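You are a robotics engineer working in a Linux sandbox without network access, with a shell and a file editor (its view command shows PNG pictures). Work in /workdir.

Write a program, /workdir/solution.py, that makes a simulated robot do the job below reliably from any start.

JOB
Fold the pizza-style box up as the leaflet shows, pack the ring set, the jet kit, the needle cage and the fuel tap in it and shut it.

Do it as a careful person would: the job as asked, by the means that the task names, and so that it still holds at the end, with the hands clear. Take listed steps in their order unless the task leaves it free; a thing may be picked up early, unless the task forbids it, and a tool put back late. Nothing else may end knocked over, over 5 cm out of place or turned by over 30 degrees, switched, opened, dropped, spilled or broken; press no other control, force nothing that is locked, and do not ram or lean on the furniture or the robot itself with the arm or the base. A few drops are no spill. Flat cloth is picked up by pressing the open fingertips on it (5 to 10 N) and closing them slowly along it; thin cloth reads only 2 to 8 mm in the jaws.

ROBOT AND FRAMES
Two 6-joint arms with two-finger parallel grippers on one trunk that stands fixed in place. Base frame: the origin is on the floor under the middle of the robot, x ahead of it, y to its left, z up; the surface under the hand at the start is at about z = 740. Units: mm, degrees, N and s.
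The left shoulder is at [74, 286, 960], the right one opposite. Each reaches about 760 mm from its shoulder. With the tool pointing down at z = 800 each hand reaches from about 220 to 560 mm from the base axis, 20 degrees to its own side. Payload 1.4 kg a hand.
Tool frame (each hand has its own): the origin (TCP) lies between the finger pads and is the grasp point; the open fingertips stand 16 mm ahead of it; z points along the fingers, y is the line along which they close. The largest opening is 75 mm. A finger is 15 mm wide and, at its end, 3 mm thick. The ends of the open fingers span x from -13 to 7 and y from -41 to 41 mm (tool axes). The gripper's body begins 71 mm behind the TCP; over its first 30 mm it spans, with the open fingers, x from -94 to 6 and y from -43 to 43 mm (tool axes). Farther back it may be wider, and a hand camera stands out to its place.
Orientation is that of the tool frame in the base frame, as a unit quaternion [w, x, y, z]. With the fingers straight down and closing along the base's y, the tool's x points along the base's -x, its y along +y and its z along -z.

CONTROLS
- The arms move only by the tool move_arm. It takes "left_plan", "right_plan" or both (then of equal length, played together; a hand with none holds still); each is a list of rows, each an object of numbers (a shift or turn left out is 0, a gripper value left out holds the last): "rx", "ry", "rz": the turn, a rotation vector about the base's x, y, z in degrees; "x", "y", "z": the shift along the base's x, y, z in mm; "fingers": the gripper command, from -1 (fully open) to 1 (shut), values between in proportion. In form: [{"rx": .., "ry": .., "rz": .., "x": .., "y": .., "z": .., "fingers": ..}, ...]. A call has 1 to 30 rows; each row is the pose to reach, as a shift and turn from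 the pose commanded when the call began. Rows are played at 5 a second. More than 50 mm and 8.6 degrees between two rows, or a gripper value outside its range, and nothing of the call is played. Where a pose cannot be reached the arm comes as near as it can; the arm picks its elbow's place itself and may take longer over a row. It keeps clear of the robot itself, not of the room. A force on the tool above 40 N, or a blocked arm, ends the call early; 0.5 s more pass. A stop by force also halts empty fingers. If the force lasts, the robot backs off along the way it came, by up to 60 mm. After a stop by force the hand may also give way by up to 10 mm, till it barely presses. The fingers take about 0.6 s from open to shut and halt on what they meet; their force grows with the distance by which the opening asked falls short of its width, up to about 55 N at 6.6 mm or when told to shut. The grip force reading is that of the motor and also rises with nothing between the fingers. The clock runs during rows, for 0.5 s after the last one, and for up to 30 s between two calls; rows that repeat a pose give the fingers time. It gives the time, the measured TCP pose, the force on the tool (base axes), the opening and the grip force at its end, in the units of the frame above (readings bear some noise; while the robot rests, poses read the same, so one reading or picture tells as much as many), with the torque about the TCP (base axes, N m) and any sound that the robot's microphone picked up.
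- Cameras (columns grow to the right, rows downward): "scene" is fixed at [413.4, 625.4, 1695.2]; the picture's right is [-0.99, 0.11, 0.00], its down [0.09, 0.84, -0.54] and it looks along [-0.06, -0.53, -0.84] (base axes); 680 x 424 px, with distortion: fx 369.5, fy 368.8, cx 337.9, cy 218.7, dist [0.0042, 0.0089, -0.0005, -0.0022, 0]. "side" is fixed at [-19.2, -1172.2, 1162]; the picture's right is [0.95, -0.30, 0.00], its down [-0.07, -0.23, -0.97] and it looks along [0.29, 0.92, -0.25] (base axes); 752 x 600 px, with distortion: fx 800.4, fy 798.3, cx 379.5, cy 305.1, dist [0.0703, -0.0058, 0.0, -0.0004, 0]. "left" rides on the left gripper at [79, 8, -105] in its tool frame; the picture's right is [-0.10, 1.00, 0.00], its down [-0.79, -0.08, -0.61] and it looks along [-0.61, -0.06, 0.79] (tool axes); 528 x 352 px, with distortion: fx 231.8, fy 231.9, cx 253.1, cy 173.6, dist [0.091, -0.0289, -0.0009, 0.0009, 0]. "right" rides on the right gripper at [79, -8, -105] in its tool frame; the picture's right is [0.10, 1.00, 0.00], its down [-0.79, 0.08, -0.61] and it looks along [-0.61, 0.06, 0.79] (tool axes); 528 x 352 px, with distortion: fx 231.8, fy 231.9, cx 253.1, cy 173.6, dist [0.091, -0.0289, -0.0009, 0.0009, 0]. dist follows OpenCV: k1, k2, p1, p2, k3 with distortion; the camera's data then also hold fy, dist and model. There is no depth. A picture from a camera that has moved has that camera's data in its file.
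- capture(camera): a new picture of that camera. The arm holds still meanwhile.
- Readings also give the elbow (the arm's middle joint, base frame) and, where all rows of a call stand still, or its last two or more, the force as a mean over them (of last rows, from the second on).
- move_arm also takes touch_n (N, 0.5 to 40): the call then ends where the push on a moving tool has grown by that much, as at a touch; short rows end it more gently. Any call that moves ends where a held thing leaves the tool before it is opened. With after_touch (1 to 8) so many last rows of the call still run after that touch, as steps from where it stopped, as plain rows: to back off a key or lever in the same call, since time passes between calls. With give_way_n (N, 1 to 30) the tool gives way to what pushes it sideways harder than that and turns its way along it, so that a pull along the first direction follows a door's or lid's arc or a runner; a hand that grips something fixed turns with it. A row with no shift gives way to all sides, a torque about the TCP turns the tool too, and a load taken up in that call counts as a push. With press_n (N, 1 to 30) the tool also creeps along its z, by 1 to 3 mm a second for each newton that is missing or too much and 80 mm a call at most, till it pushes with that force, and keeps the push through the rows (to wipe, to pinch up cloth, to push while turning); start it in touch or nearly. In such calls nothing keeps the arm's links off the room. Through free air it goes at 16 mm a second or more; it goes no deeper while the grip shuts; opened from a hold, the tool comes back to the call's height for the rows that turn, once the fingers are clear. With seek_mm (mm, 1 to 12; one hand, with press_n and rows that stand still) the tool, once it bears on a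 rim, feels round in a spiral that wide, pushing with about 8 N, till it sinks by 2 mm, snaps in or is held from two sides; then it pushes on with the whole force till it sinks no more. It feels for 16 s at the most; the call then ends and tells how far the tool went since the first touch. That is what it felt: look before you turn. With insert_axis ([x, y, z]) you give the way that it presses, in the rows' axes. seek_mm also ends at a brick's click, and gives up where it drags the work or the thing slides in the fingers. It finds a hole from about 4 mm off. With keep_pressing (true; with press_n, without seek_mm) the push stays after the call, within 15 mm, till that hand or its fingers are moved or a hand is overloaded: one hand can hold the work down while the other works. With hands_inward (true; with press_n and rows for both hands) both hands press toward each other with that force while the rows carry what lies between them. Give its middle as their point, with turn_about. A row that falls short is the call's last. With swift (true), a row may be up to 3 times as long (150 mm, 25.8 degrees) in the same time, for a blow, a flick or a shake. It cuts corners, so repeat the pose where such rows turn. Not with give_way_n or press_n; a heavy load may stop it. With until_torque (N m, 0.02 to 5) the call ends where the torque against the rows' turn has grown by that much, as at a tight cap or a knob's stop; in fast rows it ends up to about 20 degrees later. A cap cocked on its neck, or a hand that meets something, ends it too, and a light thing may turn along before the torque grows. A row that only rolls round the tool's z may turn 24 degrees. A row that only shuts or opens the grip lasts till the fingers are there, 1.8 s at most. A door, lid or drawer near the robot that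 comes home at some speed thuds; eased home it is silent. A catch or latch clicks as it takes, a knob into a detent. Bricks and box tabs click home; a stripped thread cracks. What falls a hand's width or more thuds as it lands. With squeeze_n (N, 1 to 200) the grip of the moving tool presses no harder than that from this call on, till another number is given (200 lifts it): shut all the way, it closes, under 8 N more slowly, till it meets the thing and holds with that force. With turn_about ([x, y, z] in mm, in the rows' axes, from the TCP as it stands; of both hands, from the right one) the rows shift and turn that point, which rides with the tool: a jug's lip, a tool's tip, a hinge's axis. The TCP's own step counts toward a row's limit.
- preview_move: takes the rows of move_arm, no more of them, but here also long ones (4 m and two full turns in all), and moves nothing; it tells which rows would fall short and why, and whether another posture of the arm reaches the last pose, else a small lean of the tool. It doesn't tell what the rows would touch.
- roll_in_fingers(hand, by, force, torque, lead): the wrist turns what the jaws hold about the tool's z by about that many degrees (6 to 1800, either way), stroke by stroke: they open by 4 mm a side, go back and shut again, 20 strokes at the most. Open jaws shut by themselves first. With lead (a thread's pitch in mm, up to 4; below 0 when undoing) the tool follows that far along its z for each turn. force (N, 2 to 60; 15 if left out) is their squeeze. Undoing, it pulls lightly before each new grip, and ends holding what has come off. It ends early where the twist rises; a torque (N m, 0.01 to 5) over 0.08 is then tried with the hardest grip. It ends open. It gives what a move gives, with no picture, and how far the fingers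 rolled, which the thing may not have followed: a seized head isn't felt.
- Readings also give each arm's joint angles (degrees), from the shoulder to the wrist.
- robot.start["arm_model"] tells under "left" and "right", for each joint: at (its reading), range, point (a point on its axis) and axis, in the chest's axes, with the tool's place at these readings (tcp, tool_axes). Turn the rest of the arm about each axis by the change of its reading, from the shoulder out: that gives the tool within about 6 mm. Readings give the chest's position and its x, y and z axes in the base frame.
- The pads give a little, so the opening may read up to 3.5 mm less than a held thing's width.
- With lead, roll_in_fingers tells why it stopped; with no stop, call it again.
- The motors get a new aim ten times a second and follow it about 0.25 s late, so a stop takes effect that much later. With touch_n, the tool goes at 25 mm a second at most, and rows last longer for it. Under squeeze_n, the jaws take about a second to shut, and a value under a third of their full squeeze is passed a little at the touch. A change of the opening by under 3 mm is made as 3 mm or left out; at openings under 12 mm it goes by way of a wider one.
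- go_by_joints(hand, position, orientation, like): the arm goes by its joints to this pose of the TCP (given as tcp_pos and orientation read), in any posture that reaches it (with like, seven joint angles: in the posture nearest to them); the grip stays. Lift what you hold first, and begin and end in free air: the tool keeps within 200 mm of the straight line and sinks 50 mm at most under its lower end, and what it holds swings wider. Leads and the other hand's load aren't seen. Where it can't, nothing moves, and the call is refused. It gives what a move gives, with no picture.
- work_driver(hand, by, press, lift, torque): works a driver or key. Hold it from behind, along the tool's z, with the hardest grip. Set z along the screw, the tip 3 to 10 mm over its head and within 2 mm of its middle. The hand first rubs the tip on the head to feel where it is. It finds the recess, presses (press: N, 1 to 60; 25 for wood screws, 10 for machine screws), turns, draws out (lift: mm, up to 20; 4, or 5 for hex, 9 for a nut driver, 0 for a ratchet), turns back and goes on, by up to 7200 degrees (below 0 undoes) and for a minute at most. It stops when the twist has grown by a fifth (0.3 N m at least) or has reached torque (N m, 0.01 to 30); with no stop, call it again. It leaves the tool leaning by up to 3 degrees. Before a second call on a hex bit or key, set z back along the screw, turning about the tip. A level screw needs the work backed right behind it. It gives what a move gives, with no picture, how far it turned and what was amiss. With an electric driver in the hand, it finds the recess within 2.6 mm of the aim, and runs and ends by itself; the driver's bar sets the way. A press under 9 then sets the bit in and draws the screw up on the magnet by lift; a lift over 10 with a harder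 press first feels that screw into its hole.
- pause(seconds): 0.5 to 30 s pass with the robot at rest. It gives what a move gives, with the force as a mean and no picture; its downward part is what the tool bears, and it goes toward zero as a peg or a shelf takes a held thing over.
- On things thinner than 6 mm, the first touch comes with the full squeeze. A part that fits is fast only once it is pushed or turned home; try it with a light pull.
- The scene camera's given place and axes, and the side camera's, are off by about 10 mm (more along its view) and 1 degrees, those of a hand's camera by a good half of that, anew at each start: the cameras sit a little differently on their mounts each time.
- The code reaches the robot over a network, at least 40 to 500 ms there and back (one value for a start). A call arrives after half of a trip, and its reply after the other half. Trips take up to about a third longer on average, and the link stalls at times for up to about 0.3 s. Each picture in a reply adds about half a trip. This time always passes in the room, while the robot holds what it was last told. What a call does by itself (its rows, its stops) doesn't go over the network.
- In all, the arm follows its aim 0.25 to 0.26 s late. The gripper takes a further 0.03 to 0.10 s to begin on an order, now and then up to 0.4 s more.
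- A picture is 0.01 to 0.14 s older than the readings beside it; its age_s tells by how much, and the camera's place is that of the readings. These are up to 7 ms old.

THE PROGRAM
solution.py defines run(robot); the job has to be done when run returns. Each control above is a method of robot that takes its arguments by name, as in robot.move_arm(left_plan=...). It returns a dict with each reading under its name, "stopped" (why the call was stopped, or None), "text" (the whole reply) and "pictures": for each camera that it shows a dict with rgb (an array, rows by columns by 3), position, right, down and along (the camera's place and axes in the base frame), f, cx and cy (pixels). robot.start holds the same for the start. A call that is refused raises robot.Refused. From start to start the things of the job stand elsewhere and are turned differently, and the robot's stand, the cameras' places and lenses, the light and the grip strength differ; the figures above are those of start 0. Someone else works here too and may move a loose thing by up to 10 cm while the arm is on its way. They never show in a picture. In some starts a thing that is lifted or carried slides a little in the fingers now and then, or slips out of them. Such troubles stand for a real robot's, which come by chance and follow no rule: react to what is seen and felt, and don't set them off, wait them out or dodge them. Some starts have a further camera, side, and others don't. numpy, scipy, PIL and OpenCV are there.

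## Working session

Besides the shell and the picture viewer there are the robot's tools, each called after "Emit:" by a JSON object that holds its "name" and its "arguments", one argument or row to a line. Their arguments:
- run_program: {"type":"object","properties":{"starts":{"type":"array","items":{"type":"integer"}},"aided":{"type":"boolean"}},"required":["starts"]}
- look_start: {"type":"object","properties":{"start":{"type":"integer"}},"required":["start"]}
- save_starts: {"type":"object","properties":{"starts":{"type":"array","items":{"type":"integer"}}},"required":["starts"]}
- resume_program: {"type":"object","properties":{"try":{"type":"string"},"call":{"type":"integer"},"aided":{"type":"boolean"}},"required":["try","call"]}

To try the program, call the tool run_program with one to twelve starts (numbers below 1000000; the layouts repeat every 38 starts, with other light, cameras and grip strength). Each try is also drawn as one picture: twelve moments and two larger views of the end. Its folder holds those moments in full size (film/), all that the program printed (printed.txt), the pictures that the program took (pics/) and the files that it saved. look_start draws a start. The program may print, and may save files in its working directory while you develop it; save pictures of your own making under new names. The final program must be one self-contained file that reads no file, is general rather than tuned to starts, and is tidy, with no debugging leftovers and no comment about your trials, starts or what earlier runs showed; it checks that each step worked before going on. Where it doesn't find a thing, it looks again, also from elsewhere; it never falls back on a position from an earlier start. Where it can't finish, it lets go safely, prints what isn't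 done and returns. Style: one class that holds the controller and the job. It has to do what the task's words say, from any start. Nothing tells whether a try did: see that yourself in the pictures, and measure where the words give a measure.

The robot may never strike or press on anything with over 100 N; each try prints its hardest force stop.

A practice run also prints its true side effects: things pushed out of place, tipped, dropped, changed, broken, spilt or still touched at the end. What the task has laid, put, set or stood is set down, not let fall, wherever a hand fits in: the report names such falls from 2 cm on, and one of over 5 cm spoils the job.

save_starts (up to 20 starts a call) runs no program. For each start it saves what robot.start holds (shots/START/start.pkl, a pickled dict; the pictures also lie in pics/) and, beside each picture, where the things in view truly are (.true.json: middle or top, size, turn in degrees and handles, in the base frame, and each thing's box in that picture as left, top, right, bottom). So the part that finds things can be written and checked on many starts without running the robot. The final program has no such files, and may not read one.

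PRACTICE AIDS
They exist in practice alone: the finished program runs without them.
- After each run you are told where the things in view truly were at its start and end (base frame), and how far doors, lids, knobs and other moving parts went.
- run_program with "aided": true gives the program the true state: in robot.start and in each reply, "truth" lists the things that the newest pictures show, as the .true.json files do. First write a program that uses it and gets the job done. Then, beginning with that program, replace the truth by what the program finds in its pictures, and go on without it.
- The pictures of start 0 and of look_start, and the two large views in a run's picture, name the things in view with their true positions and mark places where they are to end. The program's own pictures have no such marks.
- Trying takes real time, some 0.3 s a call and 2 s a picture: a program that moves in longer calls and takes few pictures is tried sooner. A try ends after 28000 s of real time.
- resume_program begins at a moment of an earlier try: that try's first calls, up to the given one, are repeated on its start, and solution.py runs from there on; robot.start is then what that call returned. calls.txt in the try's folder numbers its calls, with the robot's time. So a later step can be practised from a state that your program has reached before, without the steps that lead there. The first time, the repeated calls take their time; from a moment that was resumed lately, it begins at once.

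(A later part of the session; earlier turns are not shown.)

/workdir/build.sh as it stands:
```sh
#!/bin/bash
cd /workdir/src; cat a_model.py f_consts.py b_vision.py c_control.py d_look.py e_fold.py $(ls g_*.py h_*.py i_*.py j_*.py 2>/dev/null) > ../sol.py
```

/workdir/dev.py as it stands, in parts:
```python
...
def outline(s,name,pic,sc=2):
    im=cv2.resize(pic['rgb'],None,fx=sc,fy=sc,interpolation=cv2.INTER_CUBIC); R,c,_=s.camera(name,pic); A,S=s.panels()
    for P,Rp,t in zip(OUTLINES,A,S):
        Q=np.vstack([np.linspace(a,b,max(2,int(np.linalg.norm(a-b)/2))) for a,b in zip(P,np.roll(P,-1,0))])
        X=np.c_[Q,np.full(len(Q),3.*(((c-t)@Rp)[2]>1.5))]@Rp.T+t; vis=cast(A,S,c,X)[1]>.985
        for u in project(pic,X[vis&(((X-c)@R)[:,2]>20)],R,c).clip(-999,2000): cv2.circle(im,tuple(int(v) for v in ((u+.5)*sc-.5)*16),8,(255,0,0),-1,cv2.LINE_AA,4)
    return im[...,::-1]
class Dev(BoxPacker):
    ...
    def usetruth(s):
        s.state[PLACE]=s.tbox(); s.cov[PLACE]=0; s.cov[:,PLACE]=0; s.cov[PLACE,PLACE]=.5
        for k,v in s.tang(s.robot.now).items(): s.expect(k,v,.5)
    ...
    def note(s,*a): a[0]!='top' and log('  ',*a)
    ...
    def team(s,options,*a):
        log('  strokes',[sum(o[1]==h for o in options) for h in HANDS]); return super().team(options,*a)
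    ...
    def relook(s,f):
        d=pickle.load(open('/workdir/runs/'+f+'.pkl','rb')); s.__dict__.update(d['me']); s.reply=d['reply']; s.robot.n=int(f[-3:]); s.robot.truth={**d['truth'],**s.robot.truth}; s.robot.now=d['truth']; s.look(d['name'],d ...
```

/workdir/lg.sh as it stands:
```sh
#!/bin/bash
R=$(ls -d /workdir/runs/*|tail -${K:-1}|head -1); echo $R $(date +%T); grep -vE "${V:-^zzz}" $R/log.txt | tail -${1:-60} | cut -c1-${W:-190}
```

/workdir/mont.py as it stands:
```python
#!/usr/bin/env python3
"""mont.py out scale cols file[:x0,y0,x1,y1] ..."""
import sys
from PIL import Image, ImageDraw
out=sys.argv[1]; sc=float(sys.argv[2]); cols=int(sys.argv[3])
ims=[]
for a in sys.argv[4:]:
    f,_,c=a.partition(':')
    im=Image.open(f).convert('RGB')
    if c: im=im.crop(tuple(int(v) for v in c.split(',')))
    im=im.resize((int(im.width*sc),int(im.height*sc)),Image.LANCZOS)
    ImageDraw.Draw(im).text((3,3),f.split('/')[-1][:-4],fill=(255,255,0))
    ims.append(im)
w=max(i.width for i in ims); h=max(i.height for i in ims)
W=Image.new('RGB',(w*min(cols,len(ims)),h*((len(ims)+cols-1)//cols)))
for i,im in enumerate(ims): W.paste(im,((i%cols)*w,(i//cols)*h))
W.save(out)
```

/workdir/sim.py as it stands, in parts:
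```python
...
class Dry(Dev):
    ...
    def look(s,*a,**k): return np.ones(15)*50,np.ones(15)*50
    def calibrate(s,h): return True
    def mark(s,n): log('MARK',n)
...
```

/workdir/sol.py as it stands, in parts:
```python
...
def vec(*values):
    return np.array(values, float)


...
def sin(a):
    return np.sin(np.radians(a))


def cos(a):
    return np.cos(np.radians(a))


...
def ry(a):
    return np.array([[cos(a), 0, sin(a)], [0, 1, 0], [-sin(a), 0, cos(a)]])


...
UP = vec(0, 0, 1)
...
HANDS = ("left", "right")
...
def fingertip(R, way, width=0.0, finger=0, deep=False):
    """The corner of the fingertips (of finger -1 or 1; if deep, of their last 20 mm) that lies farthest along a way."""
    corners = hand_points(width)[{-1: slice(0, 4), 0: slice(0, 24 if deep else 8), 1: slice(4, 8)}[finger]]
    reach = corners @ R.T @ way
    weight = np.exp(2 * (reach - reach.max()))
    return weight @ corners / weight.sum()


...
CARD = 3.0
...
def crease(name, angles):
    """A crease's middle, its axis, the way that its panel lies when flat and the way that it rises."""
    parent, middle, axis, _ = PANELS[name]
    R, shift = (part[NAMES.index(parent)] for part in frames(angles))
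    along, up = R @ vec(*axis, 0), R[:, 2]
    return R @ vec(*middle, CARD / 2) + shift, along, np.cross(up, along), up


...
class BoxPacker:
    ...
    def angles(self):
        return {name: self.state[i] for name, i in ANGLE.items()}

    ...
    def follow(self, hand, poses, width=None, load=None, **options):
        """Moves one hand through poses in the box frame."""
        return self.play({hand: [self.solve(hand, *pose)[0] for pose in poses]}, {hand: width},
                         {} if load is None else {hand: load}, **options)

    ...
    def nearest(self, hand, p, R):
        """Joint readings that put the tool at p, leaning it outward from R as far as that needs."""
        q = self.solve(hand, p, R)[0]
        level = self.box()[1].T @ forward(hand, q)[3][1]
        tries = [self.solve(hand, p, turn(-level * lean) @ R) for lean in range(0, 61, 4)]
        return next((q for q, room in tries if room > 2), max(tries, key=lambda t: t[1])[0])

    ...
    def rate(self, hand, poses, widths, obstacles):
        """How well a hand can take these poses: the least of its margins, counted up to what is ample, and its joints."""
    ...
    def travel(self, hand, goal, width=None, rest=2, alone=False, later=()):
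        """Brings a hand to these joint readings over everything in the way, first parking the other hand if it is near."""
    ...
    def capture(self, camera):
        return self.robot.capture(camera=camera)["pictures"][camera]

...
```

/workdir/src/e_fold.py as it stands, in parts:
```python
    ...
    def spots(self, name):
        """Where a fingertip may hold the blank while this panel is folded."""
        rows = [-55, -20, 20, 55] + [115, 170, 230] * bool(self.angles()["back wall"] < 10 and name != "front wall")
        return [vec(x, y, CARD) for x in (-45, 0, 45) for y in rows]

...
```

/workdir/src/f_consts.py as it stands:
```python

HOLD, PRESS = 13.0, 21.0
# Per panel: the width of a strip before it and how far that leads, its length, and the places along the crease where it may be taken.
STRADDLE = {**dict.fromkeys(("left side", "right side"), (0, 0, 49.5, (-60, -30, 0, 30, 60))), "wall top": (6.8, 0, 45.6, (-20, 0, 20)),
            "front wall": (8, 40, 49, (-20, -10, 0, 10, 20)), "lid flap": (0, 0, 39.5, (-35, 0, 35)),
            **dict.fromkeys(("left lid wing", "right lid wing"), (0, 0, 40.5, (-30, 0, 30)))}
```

Emit:
{"name": "resume_program", "arguments": {
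  "try": "028_start7",
  "call": 51,
  "aided": true
}}

```text
start 7: the program crashed; ended at 277 s after 50 calls; force stops 0; side effects: none; picture: runs/029_start7/film.png
truly, at the start (base frame, mm): pizza-style box middle [380.0, 66.0, 741.0], turned 10.0 degrees; ring set middle [274.0, -379.0, 749.0], turned 7.0 degrees; pizza-style box inside top [379.0, 67.0, 743.0], turned 10.0 degrees; jet kit middle [302.0, -273.0, 750.0], turned 102.0 degrees; needle cage middle [389.0, -245.0, 750.0], turned -100.0 degrees; fuel tap middle [463.0, -367.0, 750.0], turned -101.0 degrees; pizza-style box left side middle [270.0, 47.0, 741.0], turned to 0.0 degrees (shut 90.0, open 0.0); pizza-style box left front ear middle [289.0, -69.0, 741.0], turned to -0.0 degrees (shut 90.0, open 0.0); pizza-style box front wall middle [399.0, -49.0, 741.0], turned to -0.0 degrees (shut 90.0, open 0.0); pizza-style box wall top middle [403.0, -77.0, 741.0], turned to -0.0 degrees (shut 90.0, open 0.0); pizza-style box inner wall middle [408.0, -104.0, 741.0], turned to 0.0 degrees (shut 90.0, open 0.0); pizza-style box left back ear middle [251.0, 161.0, 741.0], turned to 0.0 degrees (shut 90.0, open 0.0); pizza-style box back wall middle [360.0, 180.0, 741.0], turned to -0.0 degrees (shut 90.0, open 0.0); pizza-style box right side middle [489.0, 84.0, 741.0], turned to 0.0 degrees (shut 90.0, open 0.0); pizza-style box right front ear middle [508.0, -32.0, 741.0], turned to -0.0 degrees (shut 90.0, open 0.0); pizza-style box right back ear middle [470.0, 198.0, 741.0], turned to 0.0 degrees (shut 90.0, open 0.0)
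truly, at the end (base frame, mm): pizza-style box middle [435.0, 5.0, 742.0], turned 11.0 degrees; ring set middle [274.0, -379.0, 749.0], turned 7.0 degrees; pizza-style box inside top [435.0, 7.0, 743.0], turned 11.0 degrees; jet kit middle [302.0, -273.0, 750.0], turned 102.0 degrees; needle cage middle [389.0, -245.0, 750.0], turned -100.0 degrees; fuel tap middle [463.0, -367.0, 750.0], turned -101.0 degrees; pizza-style box inner wall middle [468.0, -160.0, 755.0], turned to 6.3 degrees (shut 90.0, open 0.0); pizza-style box left back ear middle [317.0, 100.0, 763.0], turned to -0.7 degrees (shut 90.0, open 0.0); pizza-style box wall top middle [463.0, -136.0, 743.0], turned to 20.7 degrees (shut 90.0, open 0.0); pizza-style box front wall middle [457.0, -109.0, 742.0], turned to -0.2 degrees (shut 90.0, open 0.0); pizza-style box back wall middle [413.0, 119.0, 742.0], turned to 0.0 degrees (shut 90.0, open 0.0); pizza-style box left front ear middle [383.0, -99.0, 776.0], turned to 82.6 degrees (shut 90.0, open 0.0); pizza-style box right front ear middle [519.0, -80.0, 772.0], turned to 67.7 degrees (shut 90.0, open 0.0); pizza-style box left side middle [340.0, -14.0, 764.0], turned to 64.6 degrees (shut 90.0, open 0.0); pizza-style box lid middle [391.0, 228.0, 741.0], turned to 0.0 degrees (shut 90.0, open 0.0); pizza-style box left lid wing middle [291.0, 212.0, 742.0], turned to 0.1 degrees (shut 90.0, open 0.0)
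truly, parts that move: pizza-style box left side turns from 90 (shut) to 0 (open) degrees: 0 at the start, 0 to 140.6 on the way, 64.6 at the end; pizza-style box left front ear turns from 90 (shut) to 0 (open) degrees: -0 at the start, -12.2 to 160.8 on the way, 82.6 at the end; pizza-style box front wall turns from 90 (shut) to 0 (open) degrees: -0 at the start, -0.3 to 1 on the way, -0.2 at the end; pizza-style box wall top turns from 90 (shut) to 0 (open) degrees: -0 at the start, -0.1 to 49 on the way, 20.7 at the end; pizza-style box inner wall turns from 90 (shut) to 0 (open) degrees: 0 at the start, -0.7 to 20.5 on the way, 6.3 at the end; pizza-style box left back ear turns from 90 (shut) to 0 (open) degrees: 0 at the start, -12.2 to 0.3 on the way, -0.7 at the end; pizza-style box back wall turns from 90 (shut) to 0 (open) degrees: -0 at the start, -0.2 to 0.6 on the way, 0 at the end; pizza-style box right side turns from 90 (shut) to 0 (open) degrees: 0 at the start, 0 to 137 on the way, 61.8 at the end
Traceback (most recent call last):
  File "solution.py", line 6, in run
    s.fold_flat('wall top',90,6); s.mark('top')
    ~~~~~~~~~~~^^^^^^^^^^^^^^^^^
  File "/workdir/sol.py", line 870, in fold_flat
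    raise Unfinished(f"fold the {name}")
sol.Unfinished: fold the wall top
```

```bash
cd /workdir; ./lg.sh 140
```

```text
/workdir/runs/029_start7 08:28:49
start 08:24:28
strokes [37, 75]
choose reach the left front ear with both hands 62 32.1 right [-44. 115. 19.] 60 295
52 160s travel l:[-49 121 33] e[-4.6 5.9 -2.1] a[1 1 0] F[0 -2 1] w0/42 | 423 -7 10
53 163s team l:[-45 116 16] e[-0.5 1.3 -3.8] a[0 0 0] F[2 1 16] w0/43 | 423 -7 10
54 166s travel r:[-133 -116 63] e[-0.5 1.3 -0.3] a[0 0 0] F[0 0 4] w0/40 | 423 -7 10
55 look right 117/155 d [5.1 3.6 -0.8] boxerr [-0.2 -0.2 -0.1] | 423 -7 10
56 171s turn_ear r:[-78 -86 48] e[-6.2 -26.3 0.9] a[-6 2 -1] F[7 -4 0] w0/39 | 425 -4 11 LS=89 LFE=97
57 173s turn_ear r:[-61 -67 114] e[4 -1.3 5.1] a[0 -1 1] F[-1 -1 -2] w0/39 | 425 -4 11 LS=78 LFE=50
58 look right 151/203 d [-0.1 -3.1 -0.9] boxerr [-0. 0.4 -0. ] | 425 -4 11
strokes [45, 92]
choose reach the left front ear with both hands 60 36.0 right 74 224
59 181s travel r:[-104 -132 65] e[-1.6 -4.1 -5.4] a[-1 1 -1] F[6 1 -1] w0/39 | 425 -4 11
60 look right 159/208 d [2.6 1.5 0.7] boxerr [-0.2 -0.2 0. ] | 425 -4 11
61 185s turn_ear r:[-80 -64 41] e[-6.7 -2.5 -5.9] a[-1 2 -1] F[7 0 -2] w0/39 | 425 -4 11 LS=65 LFE=161
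62 187s turn_ear r:[-66 -69 108] e[0.3 -2.5 -0.2] a[0 0 0] F[0 0 -3] w0/39 | 425 -4 11 LFE=84
63 look right 166/238 d [-0.5 -1.5 -0.6] boxerr [-0.1 0.1 -0.1] | 425 -4 11
strokes [1, 41]
choose reach the right front ear with both hands 42 33.1 right 80 361
64 194s travel r:[117 -115 62] e[-2.6 -1.2 -3.6] a[0 1 -1] F[-1 0 2] w0/39 | 425 -4 11
65 look right 41/62 d [2.1 3.8 3.3] boxerr [-0. -0.2 -0.3] | 425 -4 11
66 199s turn_ear r:[73 -64 52] e[5.7 -1.6 1.9] a[-1 -1 -1] F[-10 -4 1] w0/39 | 425 -4 11 RS=62 RFE=144
67 201s turn_ear r:[62 -65 114] e[1.6 1.7 1.8] a[0 0 0] F[-3 0 -3] w0/39 | 425 -4 11 RFE=75
68 look right 83/126 d [-2.2 -2. -2.4] boxerr [0. 0.2 -0.2] | 425 -4 11
MARK ears call 68 08:26:10
choose reach the wall top 4 15.1 right 1 0 20 40
69 203s let_go l:[-41 110 44] e[4.7 -2.5 -0.4] a[0 -1 0] F[0 1 -2] w0/42 | 425 -4 11
70 206s travel r:[-25 -164 28] e[-5.3 -2 -5.6] a[0 1 0] F[-1 0 2] w74/0 | 425 -4 11
71 look right 70/107 d [3.9 1.4 1.3] boxerr [-0.1 -0.2 -0.2] | 425 -4 11
72 209s fold_flat r:[-22 -164 13] e[-2.7 -3.1 -4.6] a[-1 1 0] F[-5 -2 20] w66/7 | 425 -6 11
73 212s fold_flat r:[-27 -127 22] e[-7.4 13.5 -14.6] a[3 0 -2] F[-2 0 22] w35/0 | 437 1 11 LFE=107
74 216s fold_flat r:[-21 -162 42] e[-1.7 -2.3 -3.2] a[-1 0 0] F[8 2 -2] w75/0 | 436 0 11 LFE=84
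75 look right 70/106 d [0.1 1.2 -0.8] boxerr [0.1 0.1 0.1] | 436 0 11
choose reach the wall top 4 15.8 right 1 0 20 40
76 218s travel r:[-22 -162 30] e[-3 -0.5 -3.3] a[0 1 0] F[-8 1 0] w75/0 | 436 0 11
77 look right 72/107 d [0. -0.4 0.3] boxerr [-0.1 0.1 0.3] | 436 0 11
78 222s fold_flat r:[-21 -162 13] e[-1.5 -1.9 -5.1] a[0 1 0] F[-5 -3 19] w66/9 | 436 -2 11
79 225s fold_flat r:[-25 -134 20] e[-5.4 6.7 -16.5] a[0 0 -2] F[-4 -2 21] w34/0 | 437 -2 11 RFE=73
80 229s fold_flat r:[-19 -162 44] e[0.6 -2.2 -1.8] a[0 0 0] F[11 1 -2] w75/0 | 437 -2 11
81 look right 72/100 d [-0.9 0.1 -0.4] boxerr [0.1 0.1 0.1] | 437 -2 11
choose reach the wall top 4 16.7 right 1 0 20 40
82 231s travel r:[-23 -161 31] e[-3.6 1 -2.6] a[0 1 0] F[-3 0 3] w75/0 | 437 -2 11
83 look right 79/104 d [-0.5 -0.3 0.2] boxerr [-0.2 -0.1 0. ] | 437 -2 11
84 235s fold_flat r:[-21 -162 12] e[-2.2 -2 -5.1] a[0 1 0] F[-6 -2 19] w66/4 | 437 -3 11
85 238s fold_flat r:[-25 -147 25] e[-5.4 -6.5 -11.5] a[-2 1 -1] F[0 -3 21] w49/15 | 437 -2 11 RFE=70 WT=29 IW=18
86 242s fold_flat r:[-20 -162 43] e[-0.3 -1.7 -2 ] a[-1 0 0] F[10 2 -2] w75/0 | 437 -2 11 WT=9 IW=2
87 look right 75/102 d [0.3 0.4 -0.5] boxerr [0.1 0.1 0.1] | 437 -2 11
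choose reach the wall top 4 18.2 right 1 0 20 40
88 244s travel r:[-19 -158 31] e[0.5 2.7 -2.4] a[0 0 0] F[0 1 3] w75/0 | 437 -2 11
89 look right 76/105 d [-0.6 -0.6 -0.1] boxerr [-0.1 -0. 0. ] | 437 -2 11
90 248s fold_flat r:[-21 -162 12] e[-1.5 -2 -5.3] a[0 1 0] F[-6 -3 20] w65/4 | 437 -3 11
91 251s fold_flat r:[-24 -145 24] e[-4.7 -7.4 -11.7] a[-2 1 -1] F[-4 -5 22] w48/11 | 436 -1 11 RFE=68 WT=39 IW=20
92 255s fold_flat r:[-19 -158 48] e[-0.1 -0.4 -2.8] a[-1 0 -1] F[11 2 -1] w75/0 | 436 -1 11 WT=14 IW=4
93 look right 59/102 d [-1.3 1.2 0. ] boxerr [0.1 0. 0.1] | 436 -1 11
choose reach the wall top 4 19.6 right 1 0 20 40
94 259s fold_flat r:[-21 -158 14] e[-1.9 0.1 -5.5] a[0 1 0] F[-3 -2 19] w66/8 | 436 -2 11
95 262s fold_flat r:[-25 -142 24] e[-5.2 -5.1 -11.5] a[-2 1 -1] F[1 -2 19] w47/6 | 436 2 11 WT=43 IW=20
96 266s fold_flat r:[-18 -159 50] e[1.1 -1.5 -1.7] a[0 0 0] F[10 2 -2] w75/0 | 436 2 11 WT=18 IW=6
97 look right 70/101 d [0.9 -0.8 -0.7] boxerr [0. 0.1 0.1] | 436 2 11
choose reach the wall top 4 19.7 right 1 0 20 40
98 270s fold_flat r:[-21 -156 13] e[-1.7 0.2 -6 ] a[0 1 -1] F[-6 -2 18] w66/6 | 436 2 11
99 273s fold_flat r:[-25 -140 22] e[-5.4 -5.5 -12.8] a[-2 1 -1] F[-5 -5 20] w46/4 | 435 5 11 WT=49 IW=20
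100 276s fold_flat r:[-20 -158 53] e[-0.7 -1.9 -1.9] a[-1 0 -1] F[10 2 -1] w75/0 | 435 5 11 WT=21 IW=6
101 look right 67/99 d [0.5 0.5 -0.2] boxerr [0.1 0. 0. ] | 435 5 11
```

View /workdir/runs/029_start7/film.png

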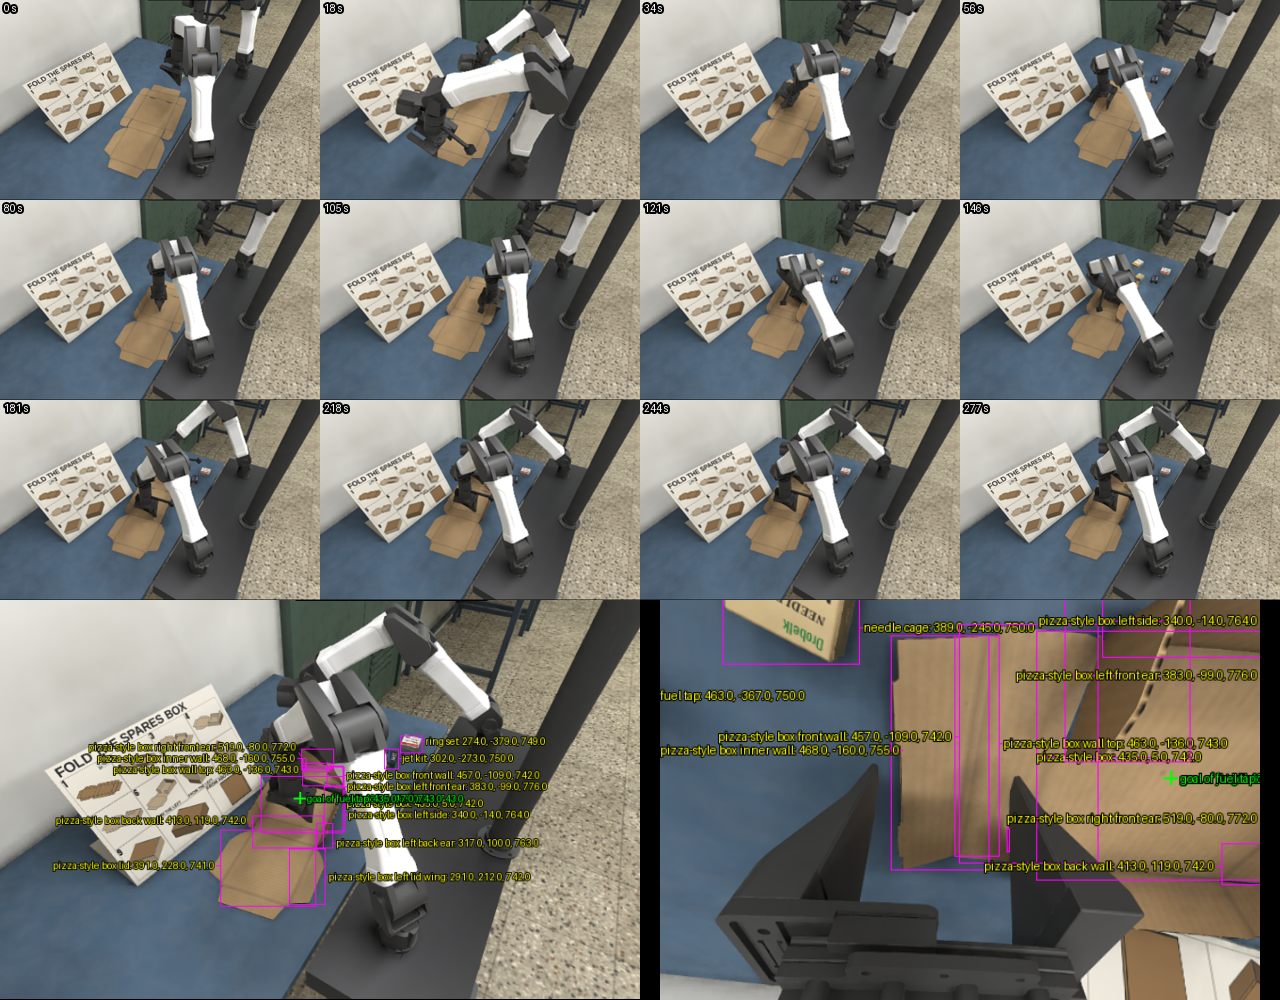

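```bash
cd /workdir; ls runs | tail -22 | tr '\n' ' '; for r in runs/026* runs/027*; do echo $r; grep -vE "travel|look|strokes|MARK|cal " $r/log.txt | tail -14 | cut -c1-200; done
```

```text
016_start7 017_start7 018_start7 019_start7 020_start7 021_start3 021_start7 022_start3 022_start7 023_start7 024_start7 025_start3 025_start41 025_start45 025_start7 026_start3 026_start7 027_start3 027_start7 028_start3 028_start7 029_start7 runs/026_start3
20 54s fold l:[69 5 35] e[7.1 -1.8 0.2] a[-1 -2 0] F[7 -1 9] w0/43 | 383 0 17 RS=136 RFE=-3 RBE=-3
21 57s fold l:[106 0 107] e[3.2 -0.5 4.6] a[-1 -1 0] F[-1 0 -2] w0/44 | 383 0 17 RS=70 RFE=-1 RBE=-1
23 59s let_go r:[-41 -59 48] e[8.5 -0.7 4.9] a[0 -2 0] F[-1 -2 -2] w0/45 | 383 0 17
choose slide the blank 576 9.4 left [3. 56. 20.]
25 66s drag l:[51 40 88] e[7.5 -3 8 ] a[-2 -1 0] F[0 0 -2] w0/43 | 431 -1 18
choose reach the left side's edge 63 17.4 left 1 0 60 36
30 78s lift_edge l:[-108 60 16] e[-1.7 0.6 -1.9] a[0 1 1] F[3 -2 17] w68/7 | 428 -2 18
31 81s lift_edge l:[-90 60 30] e[-3.5 1 -3.7] a[0 1 0] F[-2 1 29] w56/8 | 428 -2 18 LS=49
32 83s lift_edge l:[-106 58 33] e[-1.7 -1.2 -0.8] a[0 0 0] F[3 -6 -3] w75/0 | 431 -1 18 LS=20
choose reach the left side with both hands 77 32.1 right [44. 119. 20.] 61 354
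35 95s team l:[38 123 14] e[-6.4 4.7 -5.6] a[1 0 -1] F[0 1 22] w0/44 | 431 -1 18
fold left side right 30 [[-0.06, -0.95, 0.3], [-0.79, 0.23, 0.56], [-0.6, -0.21, -0.77]]
38 104s fold r:[-118 9 14] e[-57.2 -17.4 -21.7] a[-3 13 0] F[-18 -6 16] w0/46 | 452 3 23 LS=13
39 106s fold r:[-98 19 103] e[3.8 0.6 5.1] a[0 -1 -1] F[0 -1 -3] w0/46 | 452 3 23 LS=22
runs/026_start7
20 59s fold l:[19 80 20] e[-37.2 18 -18.1] a[4 8 1] F[5 -1 8] w0/43 | 378 8 9
21 61s fold l:[104 55 109] e[4.3 -2 4.5] a[-1 -1 0] F[-1 0 -3] w0/42 | 378 8 9
23 64s let_go r:[-41 -20 48] e[8.1 3.2 3.8] a[1 -2 0] F[-1 -1 -3] w0/39 | 378 8 9
choose slide the blank 599 10.3 left [-0. 54. 19.]
26 76s drag l:[55 38 89] e[9.6 -0.9 9.6] a[-1 -2 -1] F[-1 0 -3] w0/42 | 436 -3 10
choose reach the left side's edge 49 16.4 left 1 -10 30 36
30 83s lift_edge l:[-106 30 17] e[-0.5 2.6 -1.2] a[0 1 0] F[4 0 19] w67/2 | 435 -3 10
31 87s lift_edge l:[-94 31 30] e[-8.4 3.3 -4.4] a[0 2 -1] F[-1 -1 26] w47/5 | 436 -2 10 LS=41
32 89s lift_edge l:[-107 25 34] e[-2.3 -1.7 -0.4] a[0 0 0] F[5 -6 -2] w75/0 | 437 -2 10 LS=15
choose reach the left side with both hands 84 34.0 right [49. 114. 19.] 62 340
35 102s team l:[49 114 16] e[0.1 -0.5 -3.4] a[0 0 -1] F[-2 1 21] w0/44 | 437 -2 10
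fold left side right 30 [[-0.02, -0.89, 0.45], [-0.91, 0.2, 0.35], [-0.41, -0.41, -0.82]]
38 111s fold r:[-119 9 17] e[-57.5 -20.4 -19.3] a[-5 12 2] F[-22 -8 21] w0/38 | 458 0 15 LS=10 RS=21
39 114s fold r:[-101 26 105] e[4.4 3.9 6.2] a[1 -1 0] F[2 -1 -3] w0/39 | 458 0 15 t1 LS=19
runs/027_start3
13 30s fold_flat l:[80 62 29] e[-3.3 3 -7.6] a[0 1 0] F[2 -2 26] w56/7 | 385 1 17 RS=53
14 33s fold_flat l:[101 60 51] e[0.6 1 -0.3] a[0 0 0] F[-8 8 1] w74/0 | 381 1 17 RS=22
choose reach the right side 33 20.5 left -1 0 -60 40
16 41s fold_flat l:[67 60 45] e[1 0.6 0.5] a[0 0 0] F[-1 0 6] w16/18 | 371 -3 17 RS=94 ['stopped in row 29 (left hand): the arm was blocked; the commanded pose is now the measured one']
17 45s fold_flat l:[74 61 62] e[1.2 1.9 -10.6] a[0 1 -1] F[-8 9 0] w75/0 | 359 -6 18 RS=42
choose reach the right side 48 20.5 left -1 0 -30 40
19 53s fold_flat l:[52 27 25] e[1.1 0.4 0.6] a[0 0 0] F[1 -1 3] w19/2 | 358 -6 18 RS=132 ['stopped in row 28 (left hand): the held thing left the tool; the commanded pose is now the measured one']
20 56s fold_flat l:[69 34 63] e[-3.6 4.5 -10.4] a[0 1 -1] F[-6 9 0] w75/0 | 357 -5 18 RS=71
choose reach the right side 53 20.8 left -1 0 0 40
22 63s fold_flat l:[39 0 21] e[0.9 0.7 -4.5] a[0 -3 2] F[-2 -1 25] w23/5 | 357 -5 18 RS=145 RFE=-22 RBE=-22
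23 67s fold_flat l:[74 -1 76] e[1.8 -0.3 0.8] a[0 0 0] F[-7 10 -1] w75/0 | 355 -5 18 RS=78 RFE=-5 RBE=-5
choose reach the right side 53 20.9 left -1 0 0 40
25 74s fold_flat l:[38 0 19] e[-0.5 0.4 -5.7] a[0 -3 2] F[-3 0 23] w24/6 | 356 -5 18 RS=146 RFE=-26 RBE=-26
26 77s fold_flat l:[73 -1 75] e[1 -0.5 -0.4] a[0 0 0] F[-8 12 0] w75/0 | 353 -5 17 RS=82 RFE=-7 RBE=-7
runs/027_start7
13 35s fold_flat l:[82 61 27] e[0.6 1.2 -0.6] a[0 0 0] F[0 0 2] w34/0 | 384 13 9 RS=20 ['stopped in row 11 (left hand): the held thing left the tool; the commanded pose is now the measured one']
14 38s fold_flat l:[100 62 46] e[-0.1 2.6 -4.9] a[0 0 -1] F[-10 7 1] w75/0 | 379 13 9
choose reach the right side 31 20.6 left -1 0 -30 40
16 45s fold_flat l:[79 25 31] e[1 0.8 0.6] a[0 0 0] F[-2 2 2] w39/8 | 367 13 8 RS=65 ['stopped in row 24 (left hand): the force on the tool passed its limit at 40 N (the readings are from after the st
17 49s fold_flat l:[68 32 64] e[-4.9 2.9 -8.5] a[0 3 -1] F[-10 9 1] w75/0 | 360 14 8 RS=33
choose reach the right side 35 20.7 left -1 0 -30 40
19 58s fold_flat l:[56 34 11] e[-3.5 4.3 -11.9] a[0 0 1] F[3 -2 27] w14/0 | 356 14 8 RS=126
20 62s fold_flat l:[74 28 73] e[1.3 -1 -0.2] a[0 0 0] F[-8 8 0] w75/0 | 354 15 8 RS=65
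choose reach the right side 40 20.8 left -1 0 0 40
22 69s fold_flat l:[44 0 16] e[1.8 0.7 -7.9] a[0 -3 2] F[-2 0 24] w20/5 | 354 15 8 RS=141 RFE=-14 RBE=-14
23 73s fold_flat l:[74 -2 75] e[2.2 -1.3 0 ] a[0 0 0] F[-10 10 -1] w75/0 | 349 15 7 RS=75 RFE=1 RBE=1
choose reach the right side 40 20.8 left -1 0 0 40
25 81s fold_flat l:[40 2 17] e[2 2.7 -7.7] a[0 -3 2] F[0 2 23] w22/5 | 349 15 7 RS=142 RFE=-17 RBE=-16
26 85s fold_flat l:[73 -1 77] e[1 0.2 1.5] a[0 0 0] F[-9 8 0] w74/0 | 344 16 7 RS=79 RFE=-1 RBE=-1
```

```bash
cd /workdir; python3 mont.py v/m.png 0.6 2 runs/029_start7/look068.jpg runs/029_start7/look101.jpg runs/029_start7/look063.jpg runs/029_start7/look075.jpg
```

```text
(no output)
```

View /workdir/v/m.png

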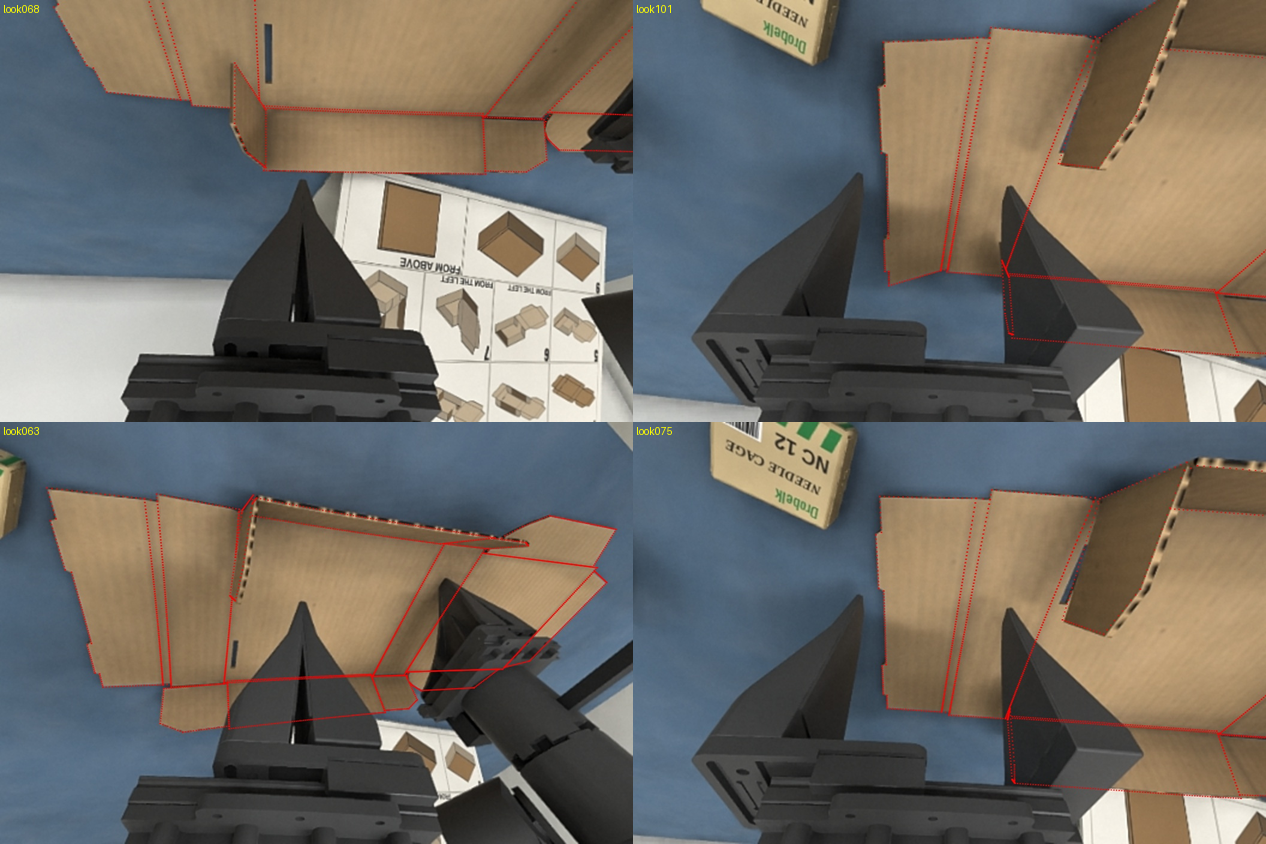

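```bash
cd /workdir
cat > src/g_front.py <<'E'

    def fork(self, flip, lean, along, s, z, tilt, width):
        """The pose whose leading fingertip stands s before the front wall's crease and z high, with the other finger behind it."""
        middle, axis, out, up = crease("front wall", {})
        closing, pointing = flip * (up * sin(tilt) - out * cos(tilt)), -out * sin(tilt) - up * cos(tilt)
        R = np.c_[np.cross(closing, pointing), closing, pointing] @ ry(lean)
        tip = fingertip(R, pointing) * (1, 0, 1) + (0, flip * width / 2, 0)
        return (middle + axis * along + out * s + up * (z - CARD / 2) - R @ tip, R), tip

    def roll_front(self):
        """Scoops the front flaps up, lays them over the ears and pinches them till their tabs click."""
        bent = self.angles()["wall top"] + self.angles()["inner wall"]
        edge = 49 + 55 * cos(bent)
        # s, z, tilt, opening, push inward, push down, front wall, roll over the top
        scoop = [(edge + 12, 7, 48, 0, 0, 0, 0, bent), (edge, 7, 48, 0, 0, 0, 0, bent), (edge - 12, 8, 48, 0, 1, 0, 0, bent)]
        scoop += [(80 * cos(a), 80 * sin(a), 48 - a / 20, np.interp(a, (35, 80), (0, 44)), 2 * sin(a + 25), -2 * cos(a + 25), a - 15, 50)
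                  for a in (12, 22, 34, 47, 60, 73, 86, 98, 108)]
        over = [(-30, 66, 38, 42, 4, 2, 90, 70), (-33, 56, 30, 40, 5, 4, 90, 90), (-32, 46, 22, 36, 5, 5, 90, 108), (-29, 36, 14, 31, 4, 6, 90, 125),
                (-24, 28, 7, 25, 3, 6, 90, 142), (-17, 24, 0, 17, 1, 6, 90, 160), (-9, 23, 0, 6, 0, 6, 90, 180)]
        steps, touched = scoop + over, ["front wall", "wall top", "inner wall", "left front ear", "right front ear"]
        picks = [steps[i] for i in (0, 2, 7, 13, -1)]
        obstacles = [self.obstacles({"front wall": wall, "wall top": top / 2, "inner wall": top / 2}, touched) for *_, wall, top in picks]
        options = []
        for hand, flip, lean, along in product(HANDS, (-1, 1), (-30, -15, 0, 15, 30), (-10, 0, 10)):
            poses = [self.fork(flip, lean, along, *step[:4])[0] for step in picks]
            score, path = self.rate(hand, poses, [step[3] for step in picks], obstacles)
            if score > 0:
                options.append((score - abs(lean) / 5 - abs(along) / 10, hand, path, [(poses[2][0], vec(0, 4, 0))], (flip, lean, along)))
        hand, grip = self.team(options, self.spots("floor"), obstacles[-1:], "reach the front wall with both hands")
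        self.note(hand, grip)
        poses, tips = zip(*(self.fork(*grip, *step[:4]) for step in steps))
        loads = [np.r_[0, step[4], -step[5], tip] for step, tip in zip(steps, tips)]
        widths = [step[3] for step in steps]
        p, R = poses[0]
        self.travel(hand, self.nearest(hand, p + UP * 20, R), 0)
        self.look(hand)
        for a, b in ((0, 3), (3, 7), (7, 12), (12, 14), (14, 16), (16, 19)):
            self.follow(hand, poses[a:b], widths[a:b], loads[a:b])
            self.snap(hand)
        self.follow(hand, [poses[-1]] * 3, 0)
        self.snap(hand)
        p, R = poses[-1]
        self.follow(hand, [(p + UP * z, R) for z in (0, 0, 20, 50, 70)], 30, np.zeros(6), free=True)
        self.snap(hand)
E
cat >> dev.py <<'E'
    def snap(s,*cams):
        for c in cams:
            pic=s.capture(c); keep=s.state.copy(),s.cov.copy(); s.usetruth(); cv2.imwrite(f'look{s.robot.n:03d}.jpg',outline(s,c,pic)); s.state,s.cov=keep
E
sed -i 's/    def calibrate(s,h): return True/    def calibrate(s,h): return True\n    def snap(s,*a): pass/' sim.py
./build.sh
cat > solution.py <<'E'
import sys; sys.path.insert(0,'/workdir')
from dev import *
def run(robot):
    s=Dev(robot); s.relook('029_start7/look101')
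    s.roll_front(); s.mark('front')
E
python3 sim.py 7 2>&1 | tail -30 | cut -c1-170
```

```text
start 08:32:15
strokes [0, 9]
choose reach the front wall with both hands 9 37.8 right [1. 115. 19.] 76 3
2 travel left 4 [1. 116. 35.] [25. 49. 83. 49. 87. 12.] room 24 gap 147 clr 33
4 team left 10 [1. 116. 19.] [25. 51. 83. 46. 87. 12.] room 25 gap 149 clr 21
right (1, 0, 0)
8 travel right 10 [0. -212. 37.] [-3. 68. 57. 67. 43. -19.] room 11 gap 151 clr 9
9 roll_front right 3 [0. -188. 18.] [0. 68. 62. 60. 42. -15.] room 12 gap 222 clr -3
11 roll_front right 4 [0. -161. 65.] [4. 59. 67. 59. 44. -9.] room 15 gap 193 clr -2
13 roll_front right 5 [0. -93. 73.] [13. 54. 74. 49. 46. 3.] room 17 gap 125 clr 23
14 roll_front right 2 [0. -83. 60.] [18. 53. 73. 48. 59. 8.] room 20 gap 102 clr 15
16 roll_front right 2 [0. -80. 47.] [23. 55. 69. 52. 75. 13.] room 17 gap 83 clr 9
17 roll_front right 3 [0. -84. 39.] [27. 58. 62. 57. 89. 17.] room 14 gap 73 clr 11
19 roll_front right 3 [0. -84. 39.] [27. 58. 62. 57. 89. 17.] room 14 gap 76 clr 13
21 roll_front right 5 [0. -84. 109.] [27. 54. 54. 70. 89. 17.] room 10 gap 75 clr 7
MARK front
 2.4648845195770264
```

Emit:
{"name": "resume_program", "arguments": {
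  "try": "029_start7",
  "call": 101,
  "aided": true
}}

```text
start 7: the program ran to its end; ended at 306 s after 20 calls; force stops 0; side effects: po box inner is still touched; po box back is still touched; picture: runs/030_start7/film.png
truly, at the start (base frame, mm): pizza-style box middle [380.0, 66.0, 741.0], turned 10.0 degrees; ring set middle [274.0, -379.0, 749.0], turned 7.0 degrees; pizza-style box inside top [379.0, 67.0, 743.0], turned 10.0 degrees; jet kit middle [302.0, -273.0, 750.0], turned 102.0 degrees; needle cage middle [389.0, -245.0, 750.0], turned -100.0 degrees; fuel tap middle [463.0, -367.0, 750.0], turned -101.0 degrees; pizza-style box left side middle [270.0, 47.0, 741.0], turned to 0.0 degrees (shut 90.0, open 0.0); pizza-style box left front ear middle [289.0, -69.0, 741.0], turned to -0.0 degrees (shut 90.0, open 0.0); pizza-style box front wall middle [399.0, -49.0, 741.0], turned to -0.0 degrees (shut 90.0, open 0.0); pizza-style box wall top middle [403.0, -77.0, 741.0], turned to -0.0 degrees (shut 90.0, open 0.0); pizza-style box inner wall middle [408.0, -104.0, 741.0], turned to 0.0 degrees (shut 90.0, open 0.0); pizza-style box left back ear middle [251.0, 161.0, 741.0], turned to 0.0 degrees (shut 90.0, open 0.0); pizza-style box back wall middle [360.0, 180.0, 741.0], turned to -0.0 degrees (shut 90.0, open 0.0); pizza-style box right side middle [489.0, 84.0, 741.0], turned to 0.0 degrees (shut 90.0, open 0.0); pizza-style box right front ear middle [508.0, -32.0, 741.0], turned to -0.0 degrees (shut 90.0, open 0.0); pizza-style box right back ear middle [470.0, 198.0, 741.0], turned to 0.0 degrees (shut 90.0, open 0.0)
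truly, at the end (base frame, mm): pizza-style box middle [435.0, 5.0, 741.0], turned 11.0 degrees; ring set middle [274.0, -379.0, 749.0], turned 7.0 degrees; pizza-style box inside top [435.0, 7.0, 743.0], turned 11.0 degrees; jet kit middle [302.0, -273.0, 750.0], turned 102.0 degrees; needle cage middle [389.0, -245.0, 750.0], turned -100.0 degrees; fuel tap middle [463.0, -367.0, 750.0], turned -101.0 degrees; pizza-style box back wall middle [412.0, 119.0, 741.0], turned to 0.0 degrees (shut 90.0, open 0.0); pizza-style box inner wall middle [451.0, -75.0, 816.0], turned to 7.9 degrees (shut 90.0, open 0.0); pizza-style box wall top middle [454.0, -89.0, 793.0], turned to 33.6 degrees (shut 90.0, open 0.0); pizza-style box front wall middle [454.0, -88.0, 766.0], turned to 82.2 degrees (shut 90.0, open 0.0); pizza-style box left back ear middle [316.0, 100.0, 763.0], turned to 0.1 degrees (shut 90.0, open 0.0); pizza-style box right back ear middle [511.0, 138.0, 762.0], turned to -2.6 degrees (shut 90.0, open 0.0); pizza-style box right front ear middle [525.0, -66.0, 778.0], turned to 91.5 degrees (shut 90.0, open 0.0); pizza-style box left front ear middle [381.0, -95.0, 777.0], turned to 90.7 degrees (shut 90.0, open 0.0); pizza-style box lid middle [391.0, 228.0, 742.0], turned to 0.1 degrees (shut 90.0, open 0.0); pizza-style box left side middle [339.0, -14.0, 763.0], turned to 61.0 degrees (shut 90.0, open 0.0)
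truly, parts that move: pizza-style box left side turns from 90 (shut) to 0 (open) degrees: 0 at the start, 0 to 89 on the way, 61 at the end; pizza-style box left front ear turns from 90 (shut) to 0 (open) degrees: -0 at the start, -0.8 to 160.8 on the way, 90.7 at the end; pizza-style box front wall turns from 90 (shut) to 0 (open) degrees: -0 at the start, -0.3 to 119.2 on the way, 82.2 at the end; pizza-style box wall top turns from 90 (shut) to 0 (open) degrees: -0 at the start, -0 to 59 on the way, 33.6 at the end; pizza-style box inner wall turns from 90 (shut) to 0 (open) degrees: 0 at the start, -0.7 to 20.5 on the way, 7.9 at the end; pizza-style box left back ear turns from 90 (shut) to 0 (open) degrees: 0 at the start, -0.8 to 0.1 on the way, 0.1 at the end; pizza-style box back wall turns from 90 (shut) to 0 (open) degrees: -0 at the start, -0.1 to 4.3 on the way, 0 at the end; pizza-style box right side turns from 90 (shut) to 0 (open) degrees: 0 at the start, 0 to 75.6 on the way, 49.5 at the end
```

```bash
cd /workdir; ./lg.sh 40; R=$(ls -d runs/*|tail -1); python3 mont.py v/m.png 0.42 3 $R/look1*.jpg
```

```text
/workdir/runs/030_start7 08:38:06
start 08:36:18
101 look right 67/99 d [0.5 0.5 -0.2] boxerr [0.1 0. 0. ] | 435 5 11
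strokes [0, 9]
choose reach the front wall with both hands 9 37.8 right [1. 115. 19.] 76 3
102 281s travel l:[3 115 35] e[2.3 0.5 0.1] a[0 -1 2] F[-7 3 1] w0/42 | 435 5 11 RS=76
103 284s team l:[1 116 16] e[0.7 1.1 -3.5] a[0 0 0] F[0 2 18] w0/42 | 435 5 11
right (1, 0, 0)
104 287s travel r:[-2 -216 33] e[-2.6 -2.2 -4.4] a[0 1 0] F[-1 1 2] w0/44 | 435 5 11
105 look right 100/177 d [0.4 -0.3 1.7] boxerr [-0.2 -0. -0.7] | 435 5 11
106 289s roll_front r:[-2 -186 19] e[-2.4 4.3 0 ] a[0 1 1] F[8 -5 -4] w0/45 | 435 5 11 FW=2 WT=23 IW=8
108 292s roll_front r:[-1 -164 64] e[-1.3 -2.1 -1.5] a[0 1 0] F[8 -8 -2] w12/0 | 435 5 11 t4 FW=18 WT=37 IW=12 BW=4
110 294s roll_front r:[-1 -92 72] e[-2.2 2.1 -1 ] a[1 1 0] F[8 -3 0] w44/0 | 435 5 11 RS=71 LFE=105 RFE=102 FW=90 IW=14 BW=0
112 296s roll_front r:[-2 -74 65] e[-2.3 10.5 5.3] a[2 1 0] F[0 -4 3] w41/2 | 435 5 11 LS=68 LFE=135 RFE=142 FW=102 WT=45 IW=16
114 298s roll_front r:[-1 -67 59] e[-2 14.2 11 ] a[3 1 0] F[-9 -5 11] w32/1 | 435 5 11 LS=63 LFE=156 RFE=156 FW=109 WT=56 IW=18
116 300s roll_front r:[4 -67 58] e[3.7 18.9 19.1] a[5 -1 0] F[5 4 12] w6/2 | 435 5 11 RS=50 FW=118 WT=59 IW=9
118 302s roll_front r:[4 -66 58] e[3.8 19.4 19.2] a[5 -1 0] F[-6 0 17] w0/32 | 435 5 11 WT=50
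120 305s roll_front r:[2 -89 109] e[1.5 -3.2 -0.2] a[-1 0 0] F[-1 0 -3] w30/0 | 435 5 11 LS=61 LFE=91 RFE=92 FW=82 WT=34
MARK front call 121 08:37:28
```

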